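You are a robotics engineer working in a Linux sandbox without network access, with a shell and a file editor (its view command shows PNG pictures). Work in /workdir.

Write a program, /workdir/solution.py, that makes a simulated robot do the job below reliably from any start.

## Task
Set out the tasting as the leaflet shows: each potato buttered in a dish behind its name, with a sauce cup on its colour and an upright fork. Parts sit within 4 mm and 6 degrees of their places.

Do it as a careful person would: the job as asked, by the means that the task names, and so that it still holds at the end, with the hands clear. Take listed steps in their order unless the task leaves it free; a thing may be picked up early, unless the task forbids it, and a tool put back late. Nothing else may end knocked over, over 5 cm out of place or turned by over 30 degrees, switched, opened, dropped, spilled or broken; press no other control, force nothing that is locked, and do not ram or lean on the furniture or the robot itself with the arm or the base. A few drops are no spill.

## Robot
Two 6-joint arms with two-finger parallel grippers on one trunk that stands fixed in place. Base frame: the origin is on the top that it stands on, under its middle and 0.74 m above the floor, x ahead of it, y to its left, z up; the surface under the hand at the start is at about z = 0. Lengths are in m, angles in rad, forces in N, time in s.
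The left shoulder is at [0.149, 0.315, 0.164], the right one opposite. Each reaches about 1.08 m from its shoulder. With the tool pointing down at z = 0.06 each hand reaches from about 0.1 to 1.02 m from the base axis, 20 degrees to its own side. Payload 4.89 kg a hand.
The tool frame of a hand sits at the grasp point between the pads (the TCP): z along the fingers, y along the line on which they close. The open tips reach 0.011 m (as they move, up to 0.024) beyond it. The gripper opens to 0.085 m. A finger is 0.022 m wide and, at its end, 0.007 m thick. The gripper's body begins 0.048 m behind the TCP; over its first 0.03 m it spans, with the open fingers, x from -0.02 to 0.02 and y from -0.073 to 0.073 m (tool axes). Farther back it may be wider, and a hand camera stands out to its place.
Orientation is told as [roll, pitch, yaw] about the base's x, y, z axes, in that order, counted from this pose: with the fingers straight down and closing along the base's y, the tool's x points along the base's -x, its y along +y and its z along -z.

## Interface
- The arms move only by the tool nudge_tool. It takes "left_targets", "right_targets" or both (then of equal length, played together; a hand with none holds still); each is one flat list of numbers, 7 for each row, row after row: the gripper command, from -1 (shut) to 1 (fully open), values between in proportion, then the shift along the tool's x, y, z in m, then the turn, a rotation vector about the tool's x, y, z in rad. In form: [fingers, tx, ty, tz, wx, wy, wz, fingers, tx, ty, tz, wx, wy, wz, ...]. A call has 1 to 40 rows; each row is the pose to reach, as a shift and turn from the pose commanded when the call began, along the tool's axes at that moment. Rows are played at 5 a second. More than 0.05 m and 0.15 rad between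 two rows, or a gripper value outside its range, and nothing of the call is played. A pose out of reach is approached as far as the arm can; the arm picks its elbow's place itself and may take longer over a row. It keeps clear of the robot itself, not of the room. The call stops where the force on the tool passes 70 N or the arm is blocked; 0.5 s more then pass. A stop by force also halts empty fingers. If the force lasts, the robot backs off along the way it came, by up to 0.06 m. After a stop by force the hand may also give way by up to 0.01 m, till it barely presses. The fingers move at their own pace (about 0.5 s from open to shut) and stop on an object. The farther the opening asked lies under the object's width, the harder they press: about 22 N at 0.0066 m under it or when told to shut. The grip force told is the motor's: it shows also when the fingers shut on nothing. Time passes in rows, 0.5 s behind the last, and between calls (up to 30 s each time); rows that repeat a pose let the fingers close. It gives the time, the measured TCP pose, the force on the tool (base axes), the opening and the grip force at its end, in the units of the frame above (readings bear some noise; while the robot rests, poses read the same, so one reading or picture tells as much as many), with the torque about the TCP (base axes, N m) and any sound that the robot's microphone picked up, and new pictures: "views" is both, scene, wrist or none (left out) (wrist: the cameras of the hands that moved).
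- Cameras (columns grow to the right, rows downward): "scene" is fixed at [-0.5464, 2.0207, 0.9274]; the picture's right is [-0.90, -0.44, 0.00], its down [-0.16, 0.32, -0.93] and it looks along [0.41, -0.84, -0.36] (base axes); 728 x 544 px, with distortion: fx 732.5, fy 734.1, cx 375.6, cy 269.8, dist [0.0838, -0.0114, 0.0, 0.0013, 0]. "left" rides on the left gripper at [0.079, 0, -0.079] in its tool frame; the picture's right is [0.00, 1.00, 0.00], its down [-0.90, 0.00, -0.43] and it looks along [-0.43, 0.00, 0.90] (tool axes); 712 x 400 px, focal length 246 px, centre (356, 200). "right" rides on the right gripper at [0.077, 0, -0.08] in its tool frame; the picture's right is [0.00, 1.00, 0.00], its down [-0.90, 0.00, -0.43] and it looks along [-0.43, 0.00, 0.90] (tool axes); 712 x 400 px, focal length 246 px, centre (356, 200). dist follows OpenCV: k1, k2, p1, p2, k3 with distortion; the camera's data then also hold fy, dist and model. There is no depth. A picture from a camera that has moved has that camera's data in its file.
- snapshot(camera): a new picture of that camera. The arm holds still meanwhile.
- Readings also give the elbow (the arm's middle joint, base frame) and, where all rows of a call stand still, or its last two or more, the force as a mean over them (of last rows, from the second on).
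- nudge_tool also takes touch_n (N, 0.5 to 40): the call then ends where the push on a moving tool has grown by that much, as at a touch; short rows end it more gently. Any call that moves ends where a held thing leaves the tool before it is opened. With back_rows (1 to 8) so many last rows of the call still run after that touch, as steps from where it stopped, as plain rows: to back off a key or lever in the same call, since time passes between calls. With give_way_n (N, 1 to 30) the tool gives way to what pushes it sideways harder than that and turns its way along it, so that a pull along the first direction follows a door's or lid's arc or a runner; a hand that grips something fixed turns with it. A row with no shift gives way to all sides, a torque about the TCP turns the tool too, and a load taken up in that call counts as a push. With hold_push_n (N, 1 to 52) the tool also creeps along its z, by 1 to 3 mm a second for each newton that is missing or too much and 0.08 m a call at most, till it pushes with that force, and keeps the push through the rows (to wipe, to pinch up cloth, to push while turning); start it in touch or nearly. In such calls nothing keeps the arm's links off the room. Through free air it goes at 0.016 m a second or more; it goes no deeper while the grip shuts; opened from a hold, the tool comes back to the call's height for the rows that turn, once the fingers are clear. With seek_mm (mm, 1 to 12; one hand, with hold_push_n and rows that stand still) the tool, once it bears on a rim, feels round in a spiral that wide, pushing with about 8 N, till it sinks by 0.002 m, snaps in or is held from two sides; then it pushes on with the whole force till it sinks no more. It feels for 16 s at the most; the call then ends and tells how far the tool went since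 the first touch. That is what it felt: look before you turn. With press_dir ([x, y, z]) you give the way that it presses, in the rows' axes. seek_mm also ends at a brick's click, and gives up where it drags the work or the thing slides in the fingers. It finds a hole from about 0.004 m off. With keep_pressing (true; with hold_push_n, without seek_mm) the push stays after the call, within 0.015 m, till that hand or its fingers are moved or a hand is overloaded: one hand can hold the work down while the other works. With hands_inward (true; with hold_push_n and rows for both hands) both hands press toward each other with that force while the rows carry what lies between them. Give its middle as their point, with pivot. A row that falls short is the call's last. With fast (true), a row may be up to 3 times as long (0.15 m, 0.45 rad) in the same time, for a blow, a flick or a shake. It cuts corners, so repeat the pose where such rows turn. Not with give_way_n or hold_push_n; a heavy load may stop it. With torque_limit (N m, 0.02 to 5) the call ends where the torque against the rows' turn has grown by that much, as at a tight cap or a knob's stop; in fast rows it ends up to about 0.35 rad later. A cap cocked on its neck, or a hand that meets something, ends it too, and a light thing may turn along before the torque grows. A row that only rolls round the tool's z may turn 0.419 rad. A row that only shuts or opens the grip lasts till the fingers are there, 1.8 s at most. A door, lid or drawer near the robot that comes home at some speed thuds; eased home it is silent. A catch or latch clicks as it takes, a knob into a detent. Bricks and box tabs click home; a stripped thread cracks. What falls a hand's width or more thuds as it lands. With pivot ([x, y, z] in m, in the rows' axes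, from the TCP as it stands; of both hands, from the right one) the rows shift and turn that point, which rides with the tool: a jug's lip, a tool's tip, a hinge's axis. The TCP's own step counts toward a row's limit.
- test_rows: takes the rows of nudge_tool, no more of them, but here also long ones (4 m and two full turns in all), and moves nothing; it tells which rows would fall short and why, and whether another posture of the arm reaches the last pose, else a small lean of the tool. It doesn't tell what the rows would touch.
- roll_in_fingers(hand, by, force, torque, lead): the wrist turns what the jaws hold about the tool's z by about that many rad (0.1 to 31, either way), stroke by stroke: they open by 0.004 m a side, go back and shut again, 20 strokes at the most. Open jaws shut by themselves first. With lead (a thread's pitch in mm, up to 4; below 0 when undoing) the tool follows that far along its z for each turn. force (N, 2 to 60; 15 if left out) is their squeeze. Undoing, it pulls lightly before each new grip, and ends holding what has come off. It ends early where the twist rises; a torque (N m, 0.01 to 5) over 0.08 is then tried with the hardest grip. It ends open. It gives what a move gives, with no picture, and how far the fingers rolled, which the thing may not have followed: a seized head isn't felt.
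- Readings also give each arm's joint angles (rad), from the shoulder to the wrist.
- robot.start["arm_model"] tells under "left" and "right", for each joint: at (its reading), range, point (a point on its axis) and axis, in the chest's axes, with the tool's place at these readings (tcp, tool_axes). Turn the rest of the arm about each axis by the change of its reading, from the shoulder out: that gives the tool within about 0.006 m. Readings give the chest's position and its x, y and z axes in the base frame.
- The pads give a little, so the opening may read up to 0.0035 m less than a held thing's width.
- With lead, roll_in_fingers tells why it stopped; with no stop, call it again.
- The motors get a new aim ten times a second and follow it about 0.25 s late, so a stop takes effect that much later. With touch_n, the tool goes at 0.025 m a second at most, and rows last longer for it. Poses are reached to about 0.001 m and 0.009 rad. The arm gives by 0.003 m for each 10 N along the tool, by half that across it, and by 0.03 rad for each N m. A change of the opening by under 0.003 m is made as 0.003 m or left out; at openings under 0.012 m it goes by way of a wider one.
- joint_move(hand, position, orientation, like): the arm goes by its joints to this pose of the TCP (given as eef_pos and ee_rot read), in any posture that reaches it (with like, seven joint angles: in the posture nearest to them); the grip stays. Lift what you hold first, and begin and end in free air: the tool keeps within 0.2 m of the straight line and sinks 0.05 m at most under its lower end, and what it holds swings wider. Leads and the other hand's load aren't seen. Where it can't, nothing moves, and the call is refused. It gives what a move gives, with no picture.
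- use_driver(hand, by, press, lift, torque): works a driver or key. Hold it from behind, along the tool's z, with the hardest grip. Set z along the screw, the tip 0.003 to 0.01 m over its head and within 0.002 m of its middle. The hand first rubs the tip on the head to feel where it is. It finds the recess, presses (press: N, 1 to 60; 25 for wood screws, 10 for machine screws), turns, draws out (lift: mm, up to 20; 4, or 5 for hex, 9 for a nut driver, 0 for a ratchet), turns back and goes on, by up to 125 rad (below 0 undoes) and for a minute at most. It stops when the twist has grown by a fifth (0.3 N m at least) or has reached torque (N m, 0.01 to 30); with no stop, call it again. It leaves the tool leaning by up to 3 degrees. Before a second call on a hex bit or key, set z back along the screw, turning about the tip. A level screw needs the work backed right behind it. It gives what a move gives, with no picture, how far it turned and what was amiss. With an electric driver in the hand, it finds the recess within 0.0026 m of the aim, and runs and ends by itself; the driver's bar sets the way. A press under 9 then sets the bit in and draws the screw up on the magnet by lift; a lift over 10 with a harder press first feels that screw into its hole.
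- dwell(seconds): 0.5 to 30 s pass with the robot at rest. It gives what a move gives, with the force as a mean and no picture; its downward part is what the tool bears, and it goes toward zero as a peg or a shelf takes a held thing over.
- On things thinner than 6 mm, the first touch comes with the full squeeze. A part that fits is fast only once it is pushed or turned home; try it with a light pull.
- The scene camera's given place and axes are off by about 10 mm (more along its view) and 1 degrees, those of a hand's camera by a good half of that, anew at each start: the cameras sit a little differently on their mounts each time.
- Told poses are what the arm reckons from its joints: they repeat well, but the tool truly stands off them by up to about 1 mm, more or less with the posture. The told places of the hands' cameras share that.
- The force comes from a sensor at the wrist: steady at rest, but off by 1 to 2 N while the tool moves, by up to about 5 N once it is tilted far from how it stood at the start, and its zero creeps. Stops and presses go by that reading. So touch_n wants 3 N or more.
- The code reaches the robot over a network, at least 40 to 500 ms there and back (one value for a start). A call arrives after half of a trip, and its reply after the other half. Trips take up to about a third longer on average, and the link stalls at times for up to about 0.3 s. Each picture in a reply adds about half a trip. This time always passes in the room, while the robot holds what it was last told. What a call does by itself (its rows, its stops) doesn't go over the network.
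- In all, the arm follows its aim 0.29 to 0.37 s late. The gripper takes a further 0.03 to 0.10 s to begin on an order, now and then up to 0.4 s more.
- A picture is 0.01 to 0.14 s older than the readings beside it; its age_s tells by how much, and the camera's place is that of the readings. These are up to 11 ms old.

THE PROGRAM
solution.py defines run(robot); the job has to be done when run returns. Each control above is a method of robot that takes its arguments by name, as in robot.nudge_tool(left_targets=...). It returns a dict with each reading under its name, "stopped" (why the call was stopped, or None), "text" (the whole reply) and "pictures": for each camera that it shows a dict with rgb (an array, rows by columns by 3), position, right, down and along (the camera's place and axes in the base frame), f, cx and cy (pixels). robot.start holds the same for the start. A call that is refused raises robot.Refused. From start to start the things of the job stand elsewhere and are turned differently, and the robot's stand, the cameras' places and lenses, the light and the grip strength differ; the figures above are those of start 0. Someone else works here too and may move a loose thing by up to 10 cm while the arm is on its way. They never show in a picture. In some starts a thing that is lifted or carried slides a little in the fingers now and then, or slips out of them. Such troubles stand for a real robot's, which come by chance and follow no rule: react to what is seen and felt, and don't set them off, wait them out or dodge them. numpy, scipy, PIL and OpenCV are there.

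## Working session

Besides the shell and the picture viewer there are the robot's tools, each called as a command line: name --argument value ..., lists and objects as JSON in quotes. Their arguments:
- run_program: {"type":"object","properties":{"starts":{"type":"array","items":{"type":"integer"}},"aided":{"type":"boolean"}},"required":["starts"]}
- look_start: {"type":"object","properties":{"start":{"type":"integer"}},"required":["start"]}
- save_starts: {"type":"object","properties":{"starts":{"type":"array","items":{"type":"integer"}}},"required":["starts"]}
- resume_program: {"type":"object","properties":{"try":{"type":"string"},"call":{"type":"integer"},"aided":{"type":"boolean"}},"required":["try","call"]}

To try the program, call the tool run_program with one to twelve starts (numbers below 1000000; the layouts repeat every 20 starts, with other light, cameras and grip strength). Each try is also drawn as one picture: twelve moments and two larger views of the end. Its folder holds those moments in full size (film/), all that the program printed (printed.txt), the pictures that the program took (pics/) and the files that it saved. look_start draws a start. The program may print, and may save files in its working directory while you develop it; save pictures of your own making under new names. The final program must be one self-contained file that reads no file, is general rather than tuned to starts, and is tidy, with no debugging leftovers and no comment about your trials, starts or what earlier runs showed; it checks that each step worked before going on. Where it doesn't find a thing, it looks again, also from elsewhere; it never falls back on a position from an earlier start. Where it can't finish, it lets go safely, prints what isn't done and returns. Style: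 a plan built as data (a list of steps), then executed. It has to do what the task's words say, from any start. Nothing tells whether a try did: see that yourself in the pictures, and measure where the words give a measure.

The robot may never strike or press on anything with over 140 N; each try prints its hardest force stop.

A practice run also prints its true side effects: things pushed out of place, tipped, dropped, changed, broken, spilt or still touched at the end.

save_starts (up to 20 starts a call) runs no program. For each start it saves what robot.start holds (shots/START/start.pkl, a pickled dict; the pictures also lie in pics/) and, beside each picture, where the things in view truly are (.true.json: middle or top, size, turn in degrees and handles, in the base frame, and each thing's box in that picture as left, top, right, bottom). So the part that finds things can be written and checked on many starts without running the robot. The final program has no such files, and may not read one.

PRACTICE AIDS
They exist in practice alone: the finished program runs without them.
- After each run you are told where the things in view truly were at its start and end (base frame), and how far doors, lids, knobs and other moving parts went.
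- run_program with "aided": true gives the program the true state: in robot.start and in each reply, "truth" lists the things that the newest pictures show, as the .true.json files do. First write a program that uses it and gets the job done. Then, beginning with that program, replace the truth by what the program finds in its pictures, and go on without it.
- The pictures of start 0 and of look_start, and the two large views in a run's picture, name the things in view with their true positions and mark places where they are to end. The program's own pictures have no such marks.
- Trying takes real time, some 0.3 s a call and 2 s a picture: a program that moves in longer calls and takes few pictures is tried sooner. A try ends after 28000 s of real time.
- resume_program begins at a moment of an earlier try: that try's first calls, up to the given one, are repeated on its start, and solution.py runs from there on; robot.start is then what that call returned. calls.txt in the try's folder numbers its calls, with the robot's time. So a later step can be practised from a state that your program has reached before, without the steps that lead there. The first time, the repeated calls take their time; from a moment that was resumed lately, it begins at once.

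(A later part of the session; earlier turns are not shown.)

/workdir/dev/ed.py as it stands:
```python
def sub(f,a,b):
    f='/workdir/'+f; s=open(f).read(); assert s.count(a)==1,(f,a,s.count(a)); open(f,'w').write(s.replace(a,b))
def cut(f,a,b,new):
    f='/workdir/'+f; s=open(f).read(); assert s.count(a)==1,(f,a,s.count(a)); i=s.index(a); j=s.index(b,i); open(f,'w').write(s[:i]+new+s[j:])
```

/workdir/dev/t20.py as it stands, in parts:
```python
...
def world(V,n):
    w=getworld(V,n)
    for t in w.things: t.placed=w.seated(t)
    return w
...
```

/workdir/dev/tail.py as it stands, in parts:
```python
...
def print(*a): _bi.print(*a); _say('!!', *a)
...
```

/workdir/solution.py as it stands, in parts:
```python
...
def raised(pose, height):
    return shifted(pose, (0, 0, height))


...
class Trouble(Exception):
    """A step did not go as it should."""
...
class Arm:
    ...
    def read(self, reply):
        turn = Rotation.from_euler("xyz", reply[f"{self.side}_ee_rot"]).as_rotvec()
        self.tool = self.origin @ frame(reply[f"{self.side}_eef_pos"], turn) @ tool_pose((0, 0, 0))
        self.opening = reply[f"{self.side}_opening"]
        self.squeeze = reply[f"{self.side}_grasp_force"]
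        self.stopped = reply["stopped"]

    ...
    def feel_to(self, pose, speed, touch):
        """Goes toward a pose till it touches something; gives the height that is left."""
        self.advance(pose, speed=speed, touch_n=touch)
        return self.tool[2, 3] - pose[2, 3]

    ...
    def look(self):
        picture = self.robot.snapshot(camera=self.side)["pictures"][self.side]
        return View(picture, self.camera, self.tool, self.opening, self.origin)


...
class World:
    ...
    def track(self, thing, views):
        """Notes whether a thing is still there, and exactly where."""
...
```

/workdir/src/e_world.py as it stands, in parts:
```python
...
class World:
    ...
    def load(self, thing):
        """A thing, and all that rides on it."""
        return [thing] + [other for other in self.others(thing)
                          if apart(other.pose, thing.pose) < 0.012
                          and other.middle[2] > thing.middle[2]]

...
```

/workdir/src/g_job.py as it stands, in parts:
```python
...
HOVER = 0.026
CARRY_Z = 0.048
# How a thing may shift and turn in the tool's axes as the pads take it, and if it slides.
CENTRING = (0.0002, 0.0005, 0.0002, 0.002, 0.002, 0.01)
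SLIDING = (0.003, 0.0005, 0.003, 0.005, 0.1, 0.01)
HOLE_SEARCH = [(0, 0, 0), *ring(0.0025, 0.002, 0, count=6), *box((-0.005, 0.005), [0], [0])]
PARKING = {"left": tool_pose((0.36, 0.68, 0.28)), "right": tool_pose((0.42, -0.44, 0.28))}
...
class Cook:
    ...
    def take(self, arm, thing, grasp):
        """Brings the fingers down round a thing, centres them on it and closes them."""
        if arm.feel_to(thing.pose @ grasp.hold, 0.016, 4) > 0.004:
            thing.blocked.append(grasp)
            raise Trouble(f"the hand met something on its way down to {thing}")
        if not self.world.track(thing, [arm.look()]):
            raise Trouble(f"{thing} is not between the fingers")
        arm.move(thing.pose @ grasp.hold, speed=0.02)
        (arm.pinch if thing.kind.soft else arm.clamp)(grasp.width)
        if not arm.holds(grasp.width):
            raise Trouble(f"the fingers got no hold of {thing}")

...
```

run_program --starts '[149,150,151,152,153,154,155,156,157,159,160,162]'

```text
start 149: the program ran to its end; ended at 1005 s after 517 calls; force stops 0; side effects: none; picture: runs/030_start149/film.png
truly, at the start (base frame, m): tasting board middle [0.346, -0.024, 0.012], turned -87.0 degrees; oval dish middle [0.256, 0.279, 0.013], turned -94.0 degrees; baked russet potato middle [0.414, -0.31, 0.021], turned 4.0 degrees; butter cube middle [0.266, -0.474, 0.013], turned -87.0 degrees; orange sauce cup middle [0.306, 0.444, 0.021], turned -96.0 degrees; tasting fork middle [0.202, -0.305, 0.055], turned -90.0 degrees; oval dish middle [0.266, 0.368, 0.013], turned -99.0 degrees; baked red potato middle [0.302, -0.311, 0.021], turned -3.0 degrees; butter cube middle [0.322, -0.473, 0.013], turned -94.0 degrees; white sauce cup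 middle [0.449, 0.429, 0.021], turned -96.0 degrees; tasting fork middle [0.202, -0.349, 0.055], turned -90.0 degrees; oval dish middle [0.391, 0.264, 0.013], turned -97.0 degrees; baked gold potato middle [0.415, -0.392, 0.021], turned 2.0 degrees; butter cube middle [0.378, -0.473, 0.013], turned -89.0 degrees; green sauce cup middle [0.234, 0.452, 0.021], turned -96.0 degrees; tasting fork middle [0.202, -0.393, 0.055], turned -90.0 degrees
truly, at the end (base frame, m): tasting board middle [0.346, -0.024, 0.012], turned -87.0 degrees; oval dish middle [0.373, -0.065, 0.029], turned -88.0 degrees; baked russet potato middle [0.365, 0.103, 0.042], turned 3.0 degrees; butter cube middle [0.372, -0.064, 0.062], turned -87.0 degrees; orange sauce cup middle [0.28, 0.099, 0.033], turned -95.0 degrees; tasting fork middle [0.449, -0.145, 0.055], turned -87.0 degrees; oval dish middle [0.364, 0.103, 0.029], turned -87.0 degrees; baked red potato middle [0.369, 0.019, 0.042], turned 4.0 degrees; butter cube middle [0.366, 0.104, 0.062], turned -87.0 degrees; white sauce cup middle [0.284, 0.015, 0.033], turned -94.0 degrees; tasting fork middle [0.445, -0.061, 0.055], turned -87.0 degrees; oval dish middle [0.377, -0.149, 0.029], turned -87.0 degrees; baked gold potato middle [0.373, -0.064, 0.042], turned 0.0 degrees; butter cube middle [0.369, 0.02, 0.062], turned -87.0 degrees; green sauce cup middle [0.287, -0.068, 0.033], turned -94.0 degrees; tasting fork middle [0.441, 0.022, 0.055], turned -87.0 degrees
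The tasting is set out.

start 150: the program ran to its end; ended at 1123 s after 542 calls; force stops 0; side effects: none; picture: runs/030_start150/film.png
truly, at the start (base frame, m): tasting board middle [0.334, 0.018, 0.012], turned -90.0 degrees; oval dish middle [0.271, 0.326, 0.013], turned -94.0 degrees; baked russet potato middle [0.415, -0.269, 0.021], turned -4.0 degrees; butter cube middle [0.245, -0.41, 0.013], turned -95.0 degrees; orange sauce cup middle [0.321, 0.492, 0.021], turned -96.0 degrees; tasting fork middle [0.206, -0.234, 0.055], turned -98.0 degrees; oval dish middle [0.28, 0.416, 0.013], turned -99.0 degrees; baked red potato middle [0.304, -0.254, 0.021], turned -11.0 degrees; butter cube middle [0.301, -0.418, 0.013], turned -102.0 degrees; white sauce cup middle [0.464, 0.477, 0.021], turned -96.0 degrees; tasting fork middle [0.2, -0.278, 0.055], turned -98.0 degrees; oval dish middle [0.406, 0.312, 0.013], turned -97.0 degrees; baked gold potato middle [0.404, -0.35, 0.021], turned -6.0 degrees; butter cube middle [0.356, -0.425, 0.013], turned -97.0 degrees; green sauce cup middle [0.249, 0.5, 0.021], turned -96.0 degrees; tasting fork middle [0.194, -0.321, 0.055], turned -98.0 degrees
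truly, at the end (base frame, m): tasting board middle [0.334, 0.018, 0.012], turned -90.0 degrees; oval dish middle [0.359, -0.024, 0.029], turned -91.0 degrees; baked russet potato middle [0.36, 0.144, 0.042], turned 0.0 degrees; butter cube middle [0.359, 0.06, 0.062], turned -91.0 degrees; orange sauce cup middle [0.275, 0.145, 0.033], turned -96.0 degrees; tasting fork middle [0.429, -0.108, 0.055], turned -91.0 degrees; oval dish middle [0.361, 0.145, 0.029], turned -91.0 degrees; baked red potato middle [0.359, 0.061, 0.042], turned 1.0 degrees; butter cube middle [0.359, 0.144, 0.062], turned -90.0 degrees; white sauce cup middle [0.275, 0.062, 0.033], turned -95.0 degrees; tasting fork middle [0.43, -0.024, 0.055], turned -91.0 degrees; oval dish middle [0.358, -0.108, 0.029], turned -91.0 degrees; baked gold potato middle [0.358, -0.024, 0.042], turned -1.0 degrees; butter cube middle [0.358, -0.024, 0.062], turned -91.0 degrees; green sauce cup middle [0.274, -0.022, 0.033], turned -97.0 degrees; tasting fork middle [0.431, 0.06, 0.055], turned -90.0 degrees
setting out the potato at RUSSET: the hand met something on its way down to the russet potato
The tasting is set out.

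start 151: the program ran to its end; ended at 1073 s after 530 calls; force stops 0; side effects: none; picture: runs/030_start151/film.png
truly, at the start (base frame, m): tasting board middle [0.322, 0.018, 0.012], turned -87.0 degrees; oval dish middle [0.256, 0.309, 0.013], turned -89.0 degrees; baked russet potato middle [0.42, -0.256, 0.021], turned 3.0 degrees; butter cube middle [0.268, -0.416, 0.013], turned -88.0 degrees; orange sauce cup middle [0.292, 0.478, 0.021], turned -91.0 degrees; tasting fork middle [0.208, -0.246, 0.055], turned -91.0 degrees; oval dish middle [0.258, 0.399, 0.013], turned -94.0 degrees; baked red potato middle [0.308, -0.254, 0.021], turned -4.0 degrees; butter cube middle [0.324, -0.417, 0.013], turned -95.0 degrees; white sauce cup middle [0.436, 0.475, 0.021], turned -91.0 degrees; tasting fork middle [0.207, -0.29, 0.055], turned -91.0 degrees; oval dish middle [0.392, 0.306, 0.013], turned -92.0 degrees; baked gold potato middle [0.419, -0.338, 0.021], turned 1.0 degrees; butter cube middle [0.38, -0.418, 0.013], turned -90.0 degrees; green sauce cup middle [0.22, 0.48, 0.021], turned -91.0 degrees; tasting fork middle [0.206, -0.334, 0.055], turned -91.0 degrees
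truly, at the end (base frame, m): tasting board middle [0.322, 0.018, 0.012], turned -87.0 degrees; oval dish middle [0.349, -0.022, 0.029], turned -87.0 degrees; baked russet potato middle [0.34, 0.145, 0.042], turned 4.0 degrees; butter cube middle [0.344, 0.06, 0.062], turned -86.0 degrees; orange sauce cup middle [0.255, 0.141, 0.033], turned -88.0 degrees; tasting fork middle [0.426, -0.102, 0.055], turned -87.0 degrees; oval dish middle [0.341, 0.145, 0.029], turned -87.0 degrees; baked red potato middle [0.345, 0.061, 0.042], turned 4.0 degrees; butter cube middle [0.339, 0.145, 0.062], turned -87.0 degrees; white sauce cup middle [0.259, 0.056, 0.033], turned -88.0 degrees; tasting fork middle [0.421, -0.019, 0.055], turned -86.0 degrees; oval dish middle [0.354, -0.106, 0.029], turned -87.0 degrees; baked gold potato middle [0.349, -0.023, 0.042], turned 3.0 degrees; butter cube middle [0.349, -0.023, 0.062], turned -87.0 degrees; green sauce cup middle [0.264, -0.027, 0.033], turned -87.0 degrees; tasting fork middle [0.416, 0.065, 0.055], turned -86.0 degrees
setting out the sauce cup at GOLD: the green sauce cup is not where it was
The tasting is set out.

start 152: the program ran to its end; ended at 1014 s after 547 calls; force stops 0; side effects: none; picture: runs/030_start152/film.png
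truly, at the start (base frame, m): tasting board middle [0.32, 0.029, 0.012], turned -91.0 degrees; oval dish middle [0.263, 0.282, 0.013], turned -88.0 degrees; baked russet potato middle [0.413, -0.284, 0.021], turned 3.0 degrees; butter cube middle [0.261, -0.444, 0.013], turned -88.0 degrees; orange sauce cup middle [0.295, 0.452, 0.021], turned -90.0 degrees; tasting fork middle [0.201, -0.274, 0.055], turned -91.0 degrees; oval dish middle [0.263, 0.372, 0.013], turned -93.0 degrees; baked red potato middle [0.301, -0.282, 0.021], turned -4.0 degrees; butter cube middle [0.317, -0.445, 0.013], turned -95.0 degrees; white sauce cup middle [0.439, 0.452, 0.021], turned -90.0 degrees; tasting fork middle [0.2, -0.318, 0.055], turned -91.0 degrees; oval dish middle [0.399, 0.282, 0.013], turned -91.0 degrees; baked gold potato middle [0.412, -0.366, 0.021], turned 1.0 degrees; butter cube middle [0.373, -0.446, 0.013], turned -90.0 degrees; green sauce cup middle [0.223, 0.452, 0.021], turned -90.0 degrees; tasting fork middle [0.199, -0.362, 0.055], turned -91.0 degrees
truly, at the end (base frame, m): tasting board middle [0.32, 0.029, 0.012], turned -91.0 degrees; oval dish middle [0.342, -0.097, 0.029], turned -90.0 degrees; baked russet potato middle [0.347, 0.154, 0.042], turned -1.0 degrees; butter cube middle [0.346, 0.071, 0.062], turned -92.0 degrees; orange sauce cup middle [0.262, 0.156, 0.033], turned -92.0 degrees; tasting fork middle [0.414, -0.098, 0.055], turned -91.0 degrees; oval dish middle [0.346, 0.07, 0.029], turned -91.0 degrees; baked red potato middle [0.345, 0.07, 0.042], turned -1.0 degrees; butter cube middle [0.347, 0.155, 0.062], turned -91.0 degrees; white sauce cup middle [0.261, 0.072, 0.033], turned -93.0 degrees; tasting fork middle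 [0.416, -0.015, 0.055], turned -91.0 degrees; oval dish middle [0.344, -0.013, 0.029], turned -91.0 degrees; baked gold potato middle [0.344, -0.013, 0.042], turned -2.0 degrees; butter cube middle [0.343, -0.013, 0.062], turned -91.0 degrees; green sauce cup middle [0.258, -0.012, 0.033], turned -92.0 degrees; tasting fork middle [0.418, 0.07, 0.055], turned -91.0 degrees
setting out the dish at RED: the white dish is not between the fingers
The tasting is set out.

start 153: the program ran to its end; ended at 1007 s after 525 calls; force stops 0; side effects: none; picture: runs/030_start153/film.png
truly, at the start (base frame, m): tasting board middle [0.357, 0.025, 0.012], turned -92.0 degrees; oval dish middle [0.275, 0.312, 0.013], turned -86.0 degrees; baked russet potato middle [0.41, -0.243, 0.021], turned 2.0 degrees; butter cube middle [0.257, -0.402, 0.013], turned -89.0 degrees; orange sauce cup middle [0.302, 0.483, 0.021], turned -88.0 degrees; tasting fork middle [0.198, -0.231, 0.055], turned -92.0 degrees; oval dish middle [0.272, 0.402, 0.013], turned -91.0 degrees; baked red potato middle [0.298, -0.24, 0.021], turned -5.0 degrees; butter cube middle [0.312, -0.403, 0.013], turned -96.0 degrees; white sauce cup middle [0.446, 0.487, 0.021], turned -88.0 degrees; tasting fork middle [0.197, -0.275, 0.055], turned -92.0 degrees; oval dish middle [0.411, 0.316, 0.013], turned -89.0 degrees; baked gold potato middle [0.408, -0.325, 0.021], turned 0.0 degrees; butter cube middle [0.368, -0.405, 0.013], turned -91.0 degrees; green sauce cup middle [0.23, 0.481, 0.021], turned -88.0 degrees; tasting fork middle [0.196, -0.319, 0.055], turned -92.0 degrees
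truly, at the end (base frame, m): tasting board middle [0.357, 0.025, 0.012], turned -92.0 degrees; oval dish middle [0.38, -0.018, 0.029], turned -91.0 degrees; baked russet potato middle [0.388, 0.15, 0.042], turned -2.0 degrees; butter cube middle [0.376, -0.103, 0.062], turned -92.0 degrees; orange sauce cup middle [0.303, 0.154, 0.033], turned -89.0 degrees; tasting fork middle [0.448, -0.105, 0.055], turned -92.0 degrees; oval dish middle [0.388, 0.15, 0.029], turned -93.0 degrees; baked red potato middle [0.383, 0.067, 0.042], turned -2.0 degrees; butter cube middle [0.384, 0.065, 0.062], turned -92.0 degrees; white sauce cup middle [0.298, 0.07, 0.033], turned -90.0 degrees; tasting fork middle [0.451, -0.021, 0.055], turned -93.0 degrees; oval dish middle [0.376, -0.101, 0.029], turned -93.0 degrees; baked gold potato middle [0.38, -0.018, 0.042], turned -2.0 degrees; butter cube middle [0.387, 0.149, 0.062], turned -93.0 degrees; green sauce cup middle [0.295, -0.014, 0.033], turned -93.0 degrees; tasting fork middle [0.455, 0.063, 0.055], turned -93.0 degrees
setting out the dish at PURPLE: the white dish is not between the fingers
The tasting is set out.

start 154: the program ran to its end; ended at 1112 s after 523 calls; force stops 0; side effects: none; picture: runs/030_start154/film.png
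truly, at the start (base frame, m): tasting board middle [0.343, 0.022, 0.012], turned -95.0 degrees; oval dish middle [0.248, 0.327, 0.013], turned -93.0 degrees; baked russet potato middle [0.426, -0.284, 0.021], turned 2.0 degrees; butter cube middle [0.271, -0.441, 0.013], turned -89.0 degrees; orange sauce cup middle [0.295, 0.494, 0.021], turned -95.0 degrees; tasting fork middle [0.214, -0.269, 0.055], turned -92.0 degrees; oval dish middle [0.256, 0.417, 0.013], turned -98.0 degrees; baked red potato middle [0.314, -0.279, 0.021], turned -5.0 degrees; butter cube middle [0.327, -0.443, 0.013], turned -96.0 degrees; white sauce cup middle [0.439, 0.481, 0.021], turned -95.0 degrees; tasting fork middle [0.213, -0.313, 0.055], turned -92.0 degrees; oval dish middle [0.384, 0.315, 0.013], turned -96.0 degrees; baked gold potato middle [0.423, -0.365, 0.021], turned 0.0 degrees; butter cube middle [0.383, -0.445, 0.013], turned -91.0 degrees; green sauce cup middle [0.224, 0.5, 0.021], turned -95.0 degrees; tasting fork middle [0.211, -0.357, 0.055], turned -92.0 degrees
truly, at the end (base frame, m): tasting board middle [0.343, 0.022, 0.012], turned -95.0 degrees; oval dish middle [0.364, -0.022, 0.029], turned -95.0 degrees; baked russet potato middle [0.379, 0.145, 0.042], turned -4.0 degrees; butter cube middle [0.37, 0.061, 0.062], turned -95.0 degrees; orange sauce cup middle [0.295, 0.152, 0.033], turned -101.0 degrees; tasting fork middle [0.429, -0.113, 0.055], turned -95.0 degrees; oval dish middle [0.379, 0.145, 0.029], turned -95.0 degrees; baked red potato middle [0.372, 0.062, 0.042], turned -5.0 degrees; butter cube middle [0.378, 0.145, 0.062], turned -95.0 degrees; white sauce cup middle [0.286, 0.069, 0.033], turned -102.0 degrees; tasting fork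 middle [0.436, -0.029, 0.055], turned -95.0 degrees; oval dish middle [0.357, -0.106, 0.029], turned -95.0 degrees; baked gold potato middle [0.364, -0.022, 0.042], turned -6.0 degrees; butter cube middle [0.365, -0.022, 0.062], turned -94.0 degrees; green sauce cup middle [0.28, -0.015, 0.033], turned -101.0 degrees; tasting fork middle [0.444, 0.055, 0.055], turned -95.0 degrees
The tasting is set out.

start 155: the program ran to its end; ended at 1084 s after 640 calls; force stops 0; side effects: none; picture: runs/030_start155/film.png
truly, at the start (base frame, m): tasting board middle [0.345, 0.022, 0.012], turned -91.0 degrees; oval dish middle [0.271, 0.328, 0.013], turned -88.0 degrees; baked russet potato middle [0.404, -0.272, 0.021], turned 10.0 degrees; butter cube middle [0.274, -0.451, 0.013], turned -81.0 degrees; orange sauce cup middle [0.303, 0.498, 0.021], turned -90.0 degrees; tasting fork middle [0.192, -0.29, 0.055], turned -84.0 degrees; oval dish middle [0.271, 0.418, 0.013], turned -93.0 degrees; baked red potato middle [0.292, -0.285, 0.021], turned 3.0 degrees; butter cube middle [0.329, -0.445, 0.013], turned -88.0 degrees; white sauce cup middle [0.447, 0.498, 0.021], turned -90.0 degrees; tasting fork middle [0.197, -0.334, 0.055], turned -84.0 degrees; oval dish middle [0.407, 0.328, 0.013], turned -91.0 degrees; baked gold potato middle [0.413, -0.354, 0.021], turned 8.0 degrees; butter cube middle [0.385, -0.438, 0.013], turned -83.0 degrees; green sauce cup middle [0.231, 0.498, 0.021], turned -90.0 degrees; tasting fork middle [0.202, -0.377, 0.055], turned -84.0 degrees
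truly, at the end (base frame, m): tasting board middle [0.345, 0.022, 0.012], turned -91.0 degrees; oval dish middle [0.369, -0.021, 0.029], turned -91.0 degrees; baked russet potato middle [0.372, 0.147, 0.042], turned -1.0 degrees; butter cube middle [0.366, -0.104, 0.062], turned -91.0 degrees; orange sauce cup middle [0.287, 0.149, 0.033], turned -90.0 degrees; tasting fork middle [0.44, -0.106, 0.055], turned -91.0 degrees; oval dish middle [0.373, 0.147, 0.029], turned -91.0 degrees; baked red potato middle [0.371, 0.063, 0.042], turned 1.0 degrees; butter cube middle [0.369, -0.02, 0.062], turned -91.0 degrees; white sauce cup middle [0.287, 0.066, 0.033], turned -91.0 degrees; tasting fork middle [0.441, -0.021, 0.055], turned -91.0 degrees; oval dish middle [0.367, -0.104, 0.029], turned -92.0 degrees; baked gold potato middle [0.369, -0.02, 0.042], turned -2.0 degrees; butter cube middle [0.372, 0.148, 0.062], turned -91.0 degrees; green sauce cup middle [0.284, -0.018, 0.033], turned -91.0 degrees; tasting fork middle [0.443, 0.062, 0.055], turned -91.0 degrees
setting out the dish at RED: the white dish slipped out of the fingers
setting out the potato at RUSSET: the russet potato slipped out of the fingers
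setting out the potato at RUSSET: the russet potato slipped out of the fingers
setting out the butter cube at PURPLE: the yellow butter cube is not between the fingers
The tasting is set out.

start 156: the program ran to its end; ended at 986 s after 537 calls; force stops 0; side effects: none; picture: runs/030_start156/film.png
truly, at the start (base frame, m): tasting board middle [0.331, 0.07, 0.012], turned -90.0 degrees; oval dish middle [0.263, 0.332, 0.013], turned -88.0 degrees; baked russet potato middle [0.425, -0.226, 0.021], turned 4.0 degrees; butter cube middle [0.275, -0.388, 0.013], turned -87.0 degrees; orange sauce cup middle [0.295, 0.502, 0.021], turned -90.0 degrees; tasting fork middle [0.213, -0.219, 0.055], turned -90.0 degrees; oval dish middle [0.263, 0.422, 0.013], turned -93.0 degrees; butter cube middle [0.331, -0.389, 0.013], turned -94.0 degrees; white sauce cup middle [0.439, 0.502, 0.021], turned -90.0 degrees; tasting fork middle [0.213, -0.263, 0.055], turned -90.0 degrees; oval dish middle [0.399, 0.332, 0.013], turned -91.0 degrees; baked gold potato middle [0.425, -0.308, 0.021], turned 2.0 degrees; butter cube middle [0.387, -0.389, 0.013], turned -89.0 degrees; green sauce cup middle [0.223, 0.502, 0.021], turned -90.0 degrees; tasting fork middle [0.212, -0.307, 0.055], turned -90.0 degrees; oval dish middle [0.399, 0.422, 0.013], turned -88.0 degrees
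truly, at the end (base frame, m): tasting board middle [0.331, 0.07, 0.012], turned -90.0 degrees; oval dish middle [0.357, -0.056, 0.029], turned -90.0 degrees; baked russet potato middle [0.355, 0.196, 0.042], turned 1.0 degrees; butter cube middle [0.356, 0.112, 0.062], turned -90.0 degrees; orange sauce cup middle [0.271, 0.196, 0.033], turned -90.0 degrees; tasting fork middle [0.428, -0.056, 0.055], turned -90.0 degrees; oval dish middle [0.357, 0.196, 0.029], turned -90.0 degrees; baked red potato middle [0.355, 0.112, 0.042], turned 2.0 degrees; butter cube middle [0.356, 0.195, 0.062], turned -90.0 degrees; white sauce cup middle [0.272, 0.112, 0.033], turned -91.0 degrees; tasting fork middle [0.428, 0.028, 0.055], turned -90.0 degrees; oval dish middle [0.356, 0.027, 0.029], turned -90.0 degrees; baked gold potato middle [0.357, 0.028, 0.042], turned 0.0 degrees; butter cube middle [0.356, 0.027, 0.062], turned -90.0 degrees; green sauce cup middle [0.271, 0.028, 0.033], turned -91.0 degrees; oval dish middle [0.356, 0.112, 0.029], turned -90.0 degrees
The tasting is set out.

start 157: the program ran to its end; ended at 1067 s after 522 calls; force stops 0; side effects: none; picture: runs/030_start157/film.png
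truly, at the start (base frame, m): tasting board middle [0.328, 0.012, 0.012], turned -89.0 degrees; oval dish middle [0.289, 0.304, 0.013], turned -85.0 degrees; baked russet potato middle [0.407, -0.252, 0.021], turned 6.0 degrees; butter cube middle [0.264, -0.42, 0.013], turned -85.0 degrees; orange sauce cup middle [0.311, 0.476, 0.021], turned -87.0 degrees; tasting fork middle [0.195, -0.253, 0.055], turned -88.0 degrees; oval dish middle [0.284, 0.394, 0.013], turned -90.0 degrees; white sauce cup middle [0.455, 0.485, 0.021], turned -87.0 degrees; tasting fork middle [0.196, -0.297, 0.055], turned -88.0 degrees; oval dish middle [0.425, 0.312, 0.013], turned -88.0 degrees; baked gold potato middle [0.41, -0.333, 0.021], turned 4.0 degrees; butter cube middle [0.376, -0.416, 0.013], turned -87.0 degrees; green sauce cup middle [0.239, 0.471, 0.021], turned -87.0 degrees; tasting fork middle [0.198, -0.341, 0.055], turned -88.0 degrees; oval dish middle [0.419, 0.402, 0.013], turned -85.0 degrees; butter cube middle [0.432, -0.414, 0.013], turned -83.0 degrees
truly, at the end (base frame, m): tasting board middle [0.328, 0.012, 0.012], turned -89.0 degrees; oval dish middle [0.357, -0.113, 0.029], turned -89.0 degrees; baked russet potato middle [0.352, 0.139, 0.042], turned 1.0 degrees; butter cube middle [0.353, -0.029, 0.062], turned -89.0 degrees; orange sauce cup middle [0.265, 0.137, 0.033], turned -86.0 degrees; tasting fork middle [0.427, -0.112, 0.055], turned -89.0 degrees; oval dish middle [0.352, 0.055, 0.029], turned -89.0 degrees; baked red potato middle [0.353, 0.055, 0.042], turned 1.0 degrees; butter cube middle [0.35, 0.139, 0.062], turned -90.0 degrees; white sauce cup middle [0.267, 0.053, 0.033], turned -85.0 degrees; tasting fork middle [0.426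, -0.028, 0.055], turned -89.0 degrees; oval dish middle [0.355, -0.029, 0.029], turned -89.0 degrees; baked gold potato middle [0.354, -0.029, 0.042], turned 0.0 degrees; butter cube middle [0.352, 0.055, 0.062], turned -89.0 degrees; green sauce cup middle [0.269, -0.031, 0.033], turned -86.0 degrees; tasting fork middle [0.425, 0.056, 0.055], turned -89.0 degrees
The tasting is set out.

start 159: the program ran to its end; ended at 1030 s after 541 calls; force stops 0; side effects: none; picture: runs/030_start159/film.png
truly, at the start (base frame, m): tasting board middle [0.335, 0.025, 0.012], turned -93.0 degrees; oval dish middle [0.263, 0.282, 0.013], turned -88.0 degrees; baked russet potato middle [0.445, -0.285, 0.021], turned -2.0 degrees; butter cube middle [0.279, -0.432, 0.013], turned -93.0 degrees; orange sauce cup middle [0.295, 0.452, 0.021], turned -90.0 degrees; tasting fork middle [0.234, -0.257, 0.055], turned -96.0 degrees; oval dish middle [0.263, 0.372, 0.013], turned -93.0 degrees; baked red potato middle [0.333, -0.274, 0.021], turned -9.0 degrees; butter cube middle [0.335, -0.438, 0.013], turned -100.0 degrees; white sauce cup middle [0.439, 0.452, 0.021], turned -90.0 degrees; tasting fork middle [0.23, -0.301, 0.055], turned -96.0 degrees; oval dish middle [0.399, 0.282, 0.013], turned -91.0 degrees; baked gold potato middle [0.436, -0.367, 0.021], turned -4.0 degrees; butter cube middle [0.391, -0.444, 0.013], turned -95.0 degrees; green sauce cup middle [0.223, 0.452, 0.021], turned -90.0 degrees; tasting fork middle [0.225, -0.345, 0.055], turned -96.0 degrees
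truly, at the end (base frame, m): tasting board middle [0.335, 0.025, 0.012], turned -93.0 degrees; oval dish middle [0.359, -0.018, 0.029], turned -92.0 degrees; baked russet potato middle [0.365, 0.15, 0.042], turned -3.0 degrees; butter cube middle [0.366, 0.15, 0.062], turned -93.0 degrees; orange sauce cup middle [0.281, 0.154, 0.033], turned -93.0 degrees; tasting fork middle [0.426, -0.106, 0.055], turned -93.0 degrees; oval dish middle [0.367, 0.15, 0.029], turned -93.0 degrees; baked red potato middle [0.362, 0.066, 0.042], turned -3.0 degrees; butter cube middle [0.362, 0.067, 0.062], turned -92.0 degrees; white sauce cup middle [0.278, 0.07, 0.033], turned -92.0 degrees; tasting fork middle [0.43, -0.021, 0.055], turned -92.0 degrees; oval dish middle [0.353, -0.102, 0.029], turned -93.0 degrees; baked gold potato middle [0.359, -0.018, 0.042], turned -4.0 degrees; butter cube middle [0.358, -0.017, 0.062], turned -93.0 degrees; green sauce cup middle [0.272, -0.013, 0.033], turned -93.0 degrees; tasting fork middle [0.434, 0.062, 0.055], turned -93.0 degrees
setting out the potato at RUSSET: the hand met something on its way down to the russet potato
The tasting is set out.

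start 160: the program ran to its end; ended at 919 s after 535 calls; force stops 0; side effects: none; picture: runs/030_start160/film.png
truly, at the start (base frame, m): tasting board middle [0.363, 0.03, 0.012], turned -91.0 degrees; oval dish middle [0.285, 0.308, 0.013], turned -85.0 degrees; baked russet potato middle [0.405, -0.251, 0.021], turned 7.0 degrees; butter cube middle [0.265, -0.422, 0.013], turned -84.0 degrees; tasting fork middle [0.193, -0.257, 0.055], turned -87.0 degrees; oval dish middle [0.28, 0.398, 0.013], turned -90.0 degrees; baked red potato middle [0.293, -0.257, 0.021], turned 0.0 degrees; butter cube middle [0.321, -0.419, 0.013], turned -91.0 degrees; white sauce cup middle [0.451, 0.488, 0.021], turned -87.0 degrees; tasting fork middle [0.195, -0.301, 0.055], turned -87.0 degrees; oval dish middle [0.421, 0.316, 0.013], turned -88.0 degrees; baked gold potato middle [0.41, -0.333, 0.021], turned 5.0 degrees; butter cube middle [0.377, -0.416, 0.013], turned -86.0 degrees; tasting fork middle [0.198, -0.345, 0.055], turned -87.0 degrees; oval dish middle [0.416, 0.405, 0.013], turned -85.0 degrees; baked purple potato middle [0.298, -0.339, 0.021], turned -2.0 degrees
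truly, at the end (base frame, m): tasting board middle [0.363, 0.03, 0.012], turned -91.0 degrees; oval dish middle [0.387, -0.095, 0.029], turned -91.0 degrees; baked russet potato middle [0.39, 0.155, 0.042], turned 0.0 degrees; butter cube middle [0.388, -0.097, 0.062], turned -91.0 degrees; orange sauce cup middle [0.305, 0.157, 0.033], turned -86.0 degrees; tasting fork middle [0.459, -0.097, 0.055], turned -90.0 degrees; oval dish middle [0.39, 0.072, 0.029], turned -91.0 degrees; baked red potato middle [0.388, 0.072, 0.042], turned 0.0 degrees; butter cube middle [0.388, -0.013, 0.062], turned -91.0 degrees; white sauce cup middle [0.304, 0.073, 0.033], turned -86.0 degrees; tasting fork middle [0.459, -0.013, 0.055], turned -91.0 degrees; oval dish middle [0.389, -0.012, 0.029], turned -90.0 degrees; baked gold potato middle [0.389, -0.012, 0.042], turned -1.0 degrees; butter cube middle [0.39, 0.155, 0.062], turned -90.0 degrees; green sauce cup middle [0.303, -0.011, 0.033], turned -88.0 degrees; tasting fork middle [0.46, 0.071, 0.055], turned -90.0 degrees
The tasting is set out.

start 162: the program ran to its end; ended at 955 s after 550 calls; force stops 0; side effects: none; picture: runs/030_start162/film.png
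truly, at the start (base frame, m): tasting board middle [0.351, 0.015, 0.012], turned -88.0 degrees; oval dish middle [0.263, 0.282, 0.013], turned -88.0 degrees; baked russet potato middle [0.413, -0.283, 0.021], turned 2.0 degrees; butter cube middle [0.257, -0.44, 0.013], turned -89.0 degrees; orange sauce cup middle [0.295, 0.452, 0.021], turned -90.0 degrees; tasting fork middle [0.202, -0.268, 0.055], turned -92.0 degrees; oval dish middle [0.263, 0.372, 0.013], turned -93.0 degrees; baked red potato middle [0.301, -0.278, 0.021], turned -5.0 degrees; butter cube middle [0.313, -0.442, 0.013], turned -96.0 degrees; white sauce cup middle [0.439, 0.452, 0.021], turned -90.0 degrees; tasting fork middle [0.2, -0.312, 0.055], turned -92.0 degrees; oval dish middle [0.399, 0.282, 0.013], turned -91.0 degrees; baked gold potato middle [0.41, -0.365, 0.021], turned 0.0 degrees; butter cube middle [0.369, -0.444, 0.013], turned -91.0 degrees; tasting fork middle [0.198, -0.356, 0.055], turned -92.0 degrees; oval dish middle [0.399, 0.372, 0.013], turned -88.0 degrees
truly, at the end (base frame, m): tasting board middle [0.351, 0.015, 0.012], turned -88.0 degrees; oval dish middle [0.378, -0.026, 0.029], turned -87.0 degrees; baked russet potato middle [0.371, 0.142, 0.042], turned 3.0 degrees; butter cube middle [0.377, -0.027, 0.062], turned -88.0 degrees; orange sauce cup middle [0.286, 0.139, 0.033], turned -88.0 degrees; tasting fork middle [0.453, -0.107, 0.055], turned -87.0 degrees; oval dish middle [0.371, 0.142, 0.029], turned -87.0 degrees; baked red potato middle [0.375, 0.058, 0.042], turned 3.0 degrees; butter cube middle [0.371, 0.142, 0.062], turned -88.0 degrees; white sauce cup middle [0.29, 0.055, 0.033], turned -88.0 degrees; tasting fork middle [0.45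, -0.023, 0.055], turned -88.0 degrees; oval dish middle [0.381, -0.11, 0.029], turned -88.0 degrees; baked gold potato middle [0.378, -0.026, 0.042], turned 2.0 degrees; butter cube middle [0.375, 0.058, 0.062], turned -87.0 degrees; green sauce cup middle [0.292, -0.029, 0.033], turned -89.0 degrees; tasting fork middle [0.446, 0.06, 0.055], turned -88.0 degrees
setting out the butter cube at RUSSET: the yellow butter cube is not between the fingers
The tasting is set out.
```

```bash
cd /workdir; cp solution.py /tmp/solution_v6.py; ls runs/030_start150 runs/030_start150/pics | head -12; grep -n -i "stop" runs/030_start150/calls.txt runs/030_start159/calls.txt | cut -c1-260 | head; sed -n 160,162p runs/030_start150/calls.txt | cut -c1-200; grep -h -B2 "met something" runs/0[012]*/out.txt | grep "stopped" | cut -c1-150 | head -5; python - <<'E'
import cv2,numpy as np,glob
ims=[]
for d in sorted(glob.glob('runs/030_*')):
    f=sorted(glob.glob(d+'/pics/*.png'))[-2]; im=cv2.imread(f)[50:310,165:545].copy()
    cv2.putText(im,d[-3:],(4,16),0,.6,(255,255,255),2); ims.append(im)
cv2.imwrite('/tmp/m.png',np.vstack([np.hstack(ims[i:i+4]) for i in (0,4,8)]))
E
```

```text
runs/030_start150:
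calls.txt
film
film.png
pics
printed.txt
solution.py

runs/030_start150/pics:
000_left.json
000_left.png
000_right.json
160 314.4 s snapshot
161 316.5 s test_rows
162 317.1 s test_rows
   #803 t1510.2 r n20 [ 407.9 -345.6   59.2] [-0.124, 0.255, -0.164] ask 32.8 op 32.7/0.0 F[-0.8, 0.0, -1.6] stopped in row 15 (right hand): the force
   #962 t1859.6 r n20 [ 407.4 -348.3   63. ] [0.124, 0.199, -0.113] ask 32.8 op 32.7/0.1 F[-0.4, -0.6, -1.6] stopped in row 13 (right hand): the force
   #1067 t2075.4 r n20 [ 406.6 -348.7   56.5] [-0.004, 0.208, -0.172] ask 32.8 op 33.3/0.3 F[-0.5, 0.6, -1.1] stopped in row 17 (right hand): the forc
   #1090 t2122.1 r n20 [ 419.6 -258.    56.2] [-0.056, 0.252, -0.089] ask 32.8 op 33.3/0.2 F[-0.6, 0.4, -1.9] stopped in row 17 (right hand): the forc
   #1107 t2157.5 r n20 [ 419.3 -258.3   56.7] [-0.045, 0.244, -0.061] ask 32.8 op 32.3/0.0 F[-0.4, 0.7, -2.1] stopped in row 17 (right hand): the forc
```

View /tmp/m.png

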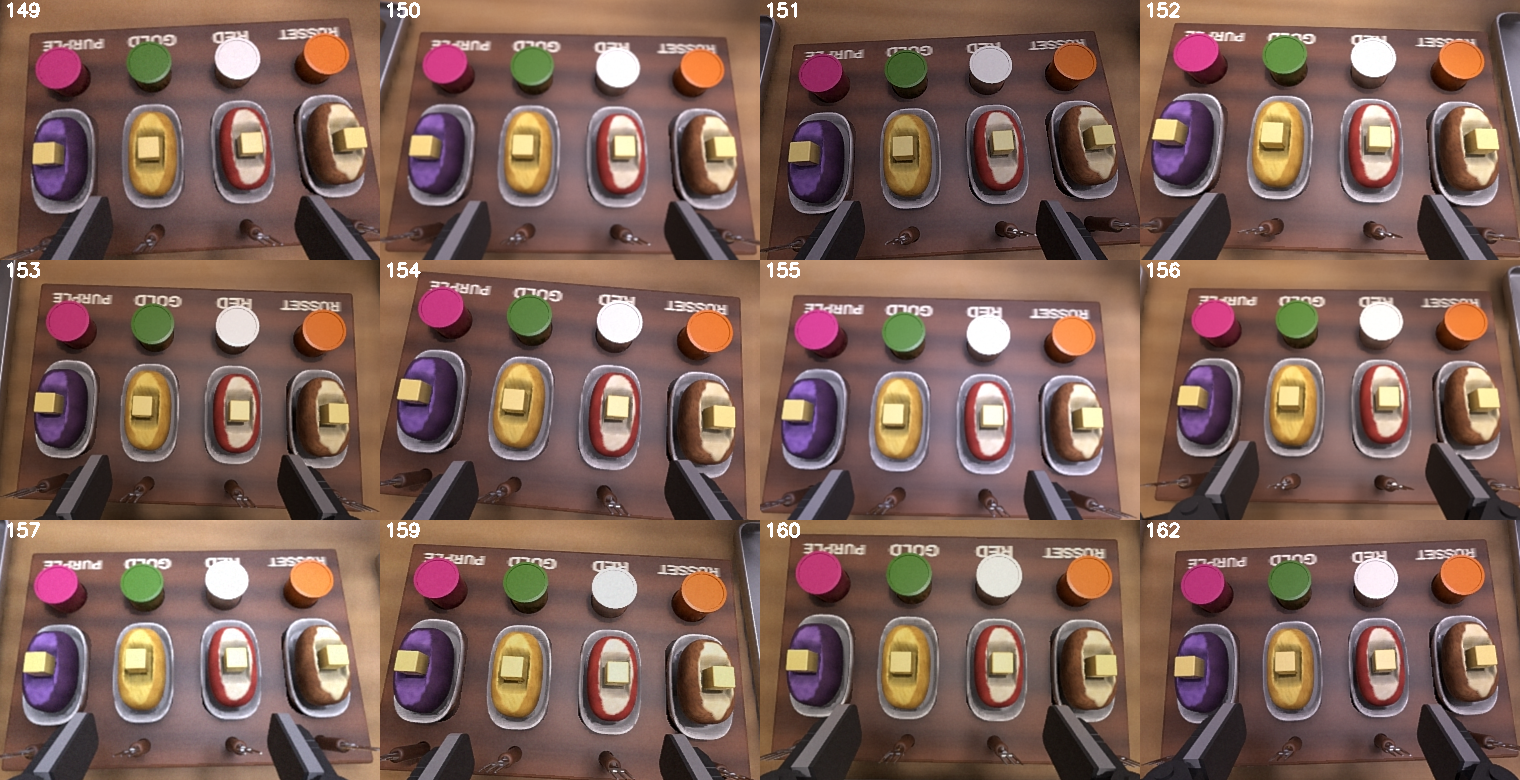

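```bash
cd /workdir; python - <<'E'
import cv2,numpy as np,glob,json
ims=[]
for d in sorted(glob.glob('runs/030_*')):
    f=sorted(glob.glob(d+'/pics/*.png'))[-5]; im=cv2.imread(f)[110:230,110:610].copy()
    cv2.putText(im,d[-3:],(4,16),0,.6,(255,255,255),2); ims.append(im)
top=np.vstack([np.hstack(ims[i:i+3]) for i in (0,3,6,9)])
rows=[]
for s in (150,159):
    F=sorted(glob.glob(f'runs/030_start{s}/pics/*.png'))
    k=[i for i,f in enumerate(F) if i>25 and 'right' in f][0]; print(F[k], json.load(open(F[k][:-3]+'json'))['position'])
    R=[f for f in F if 'right' in f]
    rows.append(np.hstack([cv2.resize(cv2.imread(f)[0:400,100:612],(375,293)) for f in (R[7],F[k],F[k+2],F[k+7])]))
    L=[l for l in open(f'runs/030_start{s}/calls.txt') if 'snapshot' in l]; print(L[k-3])
cv2.imwrite('/tmp/m.png',np.vstack([top]+rows))
E
```

```text
runs/030_start150/pics/169_right.png [0.3526, -0.2647, 0.1908]
140 273.5 s snapshot

runs/030_start159/pics/168_right.png [0.3842, -0.2814, 0.1914]
140 242.3 s snapshot
```

View /tmp/m.png

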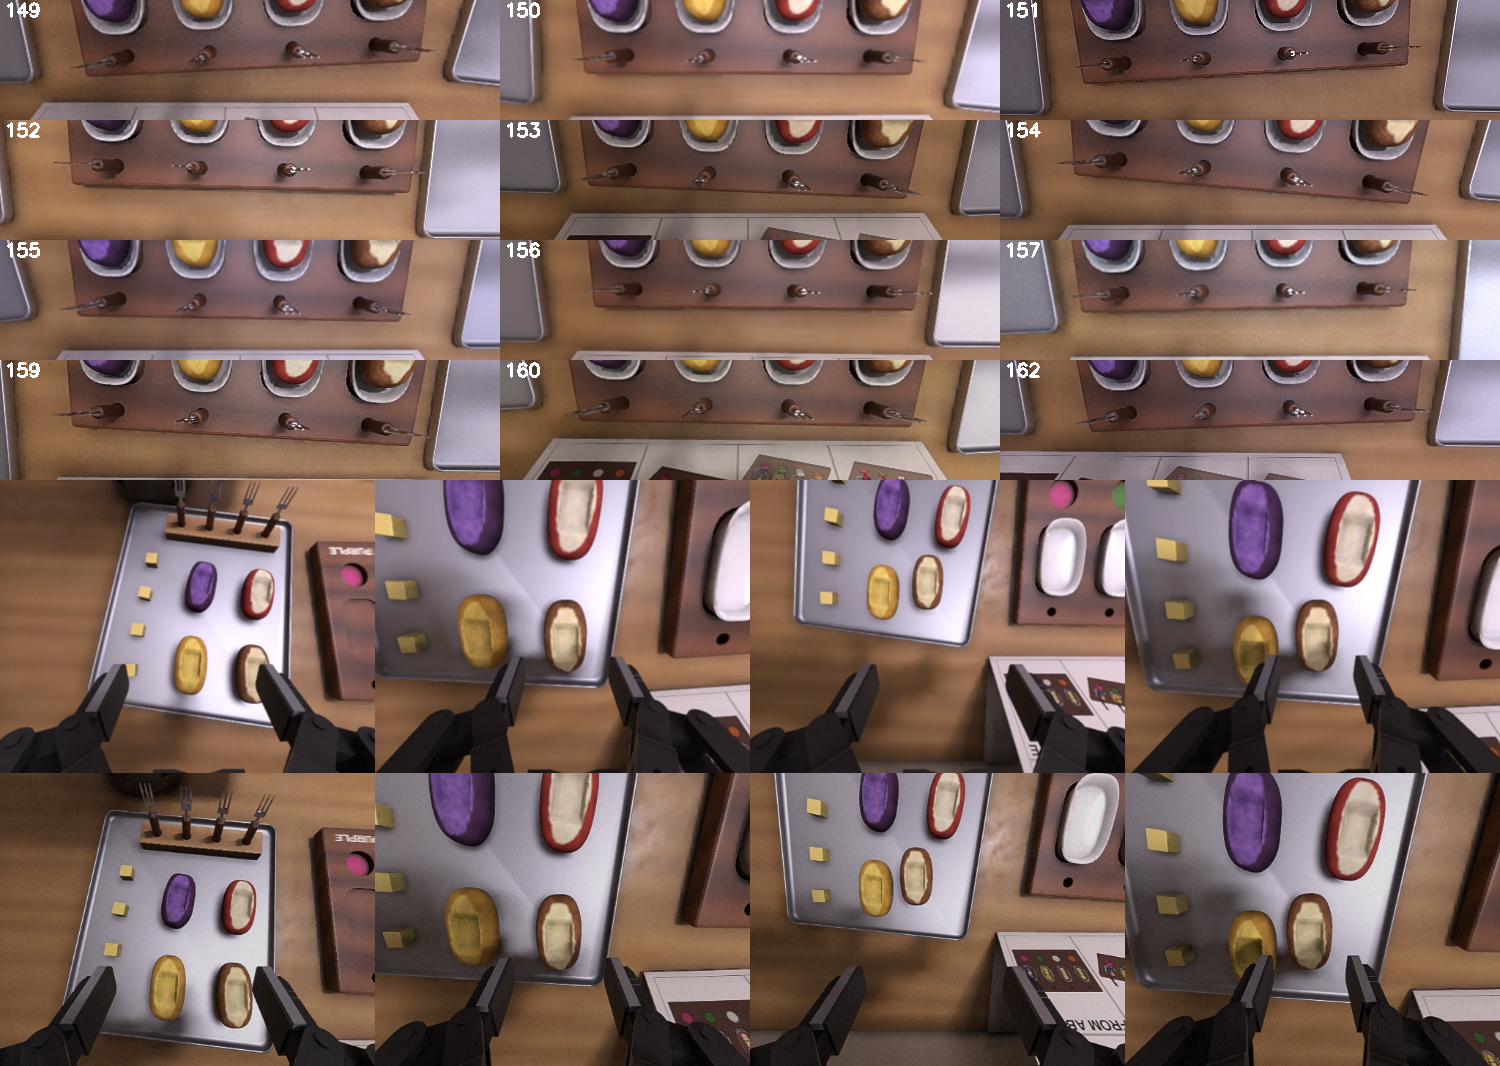

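```bash
cd /workdir; python - <<'E'
exec(open('dev/ed.py').read())
sub('src/g_job.py','''        if arm.feel_to(thing.pose @ grasp.hold, 0.016, 4) > 0.004:
            thing.blocked.append(grasp)
            raise Trouble(f"the hand met something on its way down to {thing}")
        if not self.world.track(thing, [arm.look()]):
            raise Trouble(f"{thing} is not between the fingers")
''','''        for height, speed, touch in SOFT_DESCENT if thing.kind.soft else DESCENT:
            if arm.feel_to(raised(thing.pose @ grasp.hold, height), speed, touch) > 0.004:
                thing.blocked.append(grasp)
                raise Trouble(f"the hand met something on its way down to {thing}")
            if not self.world.track(thing, [arm.look()]):
                raise Trouble(f"{thing} is not between the fingers")
''')
sub('src/g_job.py','''CARRY_Z = 0.048
''','''CARRY_Z = 0.048
# The stages of the way down to a grasp: the height reached, the speed and the touch that ends it.
DESCENT = ((0.0, 0.016, 4),)
SOFT_DESCENT = ((HOVER, 0.016, 4), (0.0, 0.005, 3))
''')
E
./build.sh; awk 'length>100{print FNR}' solution.py; cp -r src /tmp/src_v7; cp solution.py /tmp/solution_v7.py; md5sum solution.py
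```

```text
1695 solution.py
c3b989221b727cea8fcd5989aace9b59  solution.py
```

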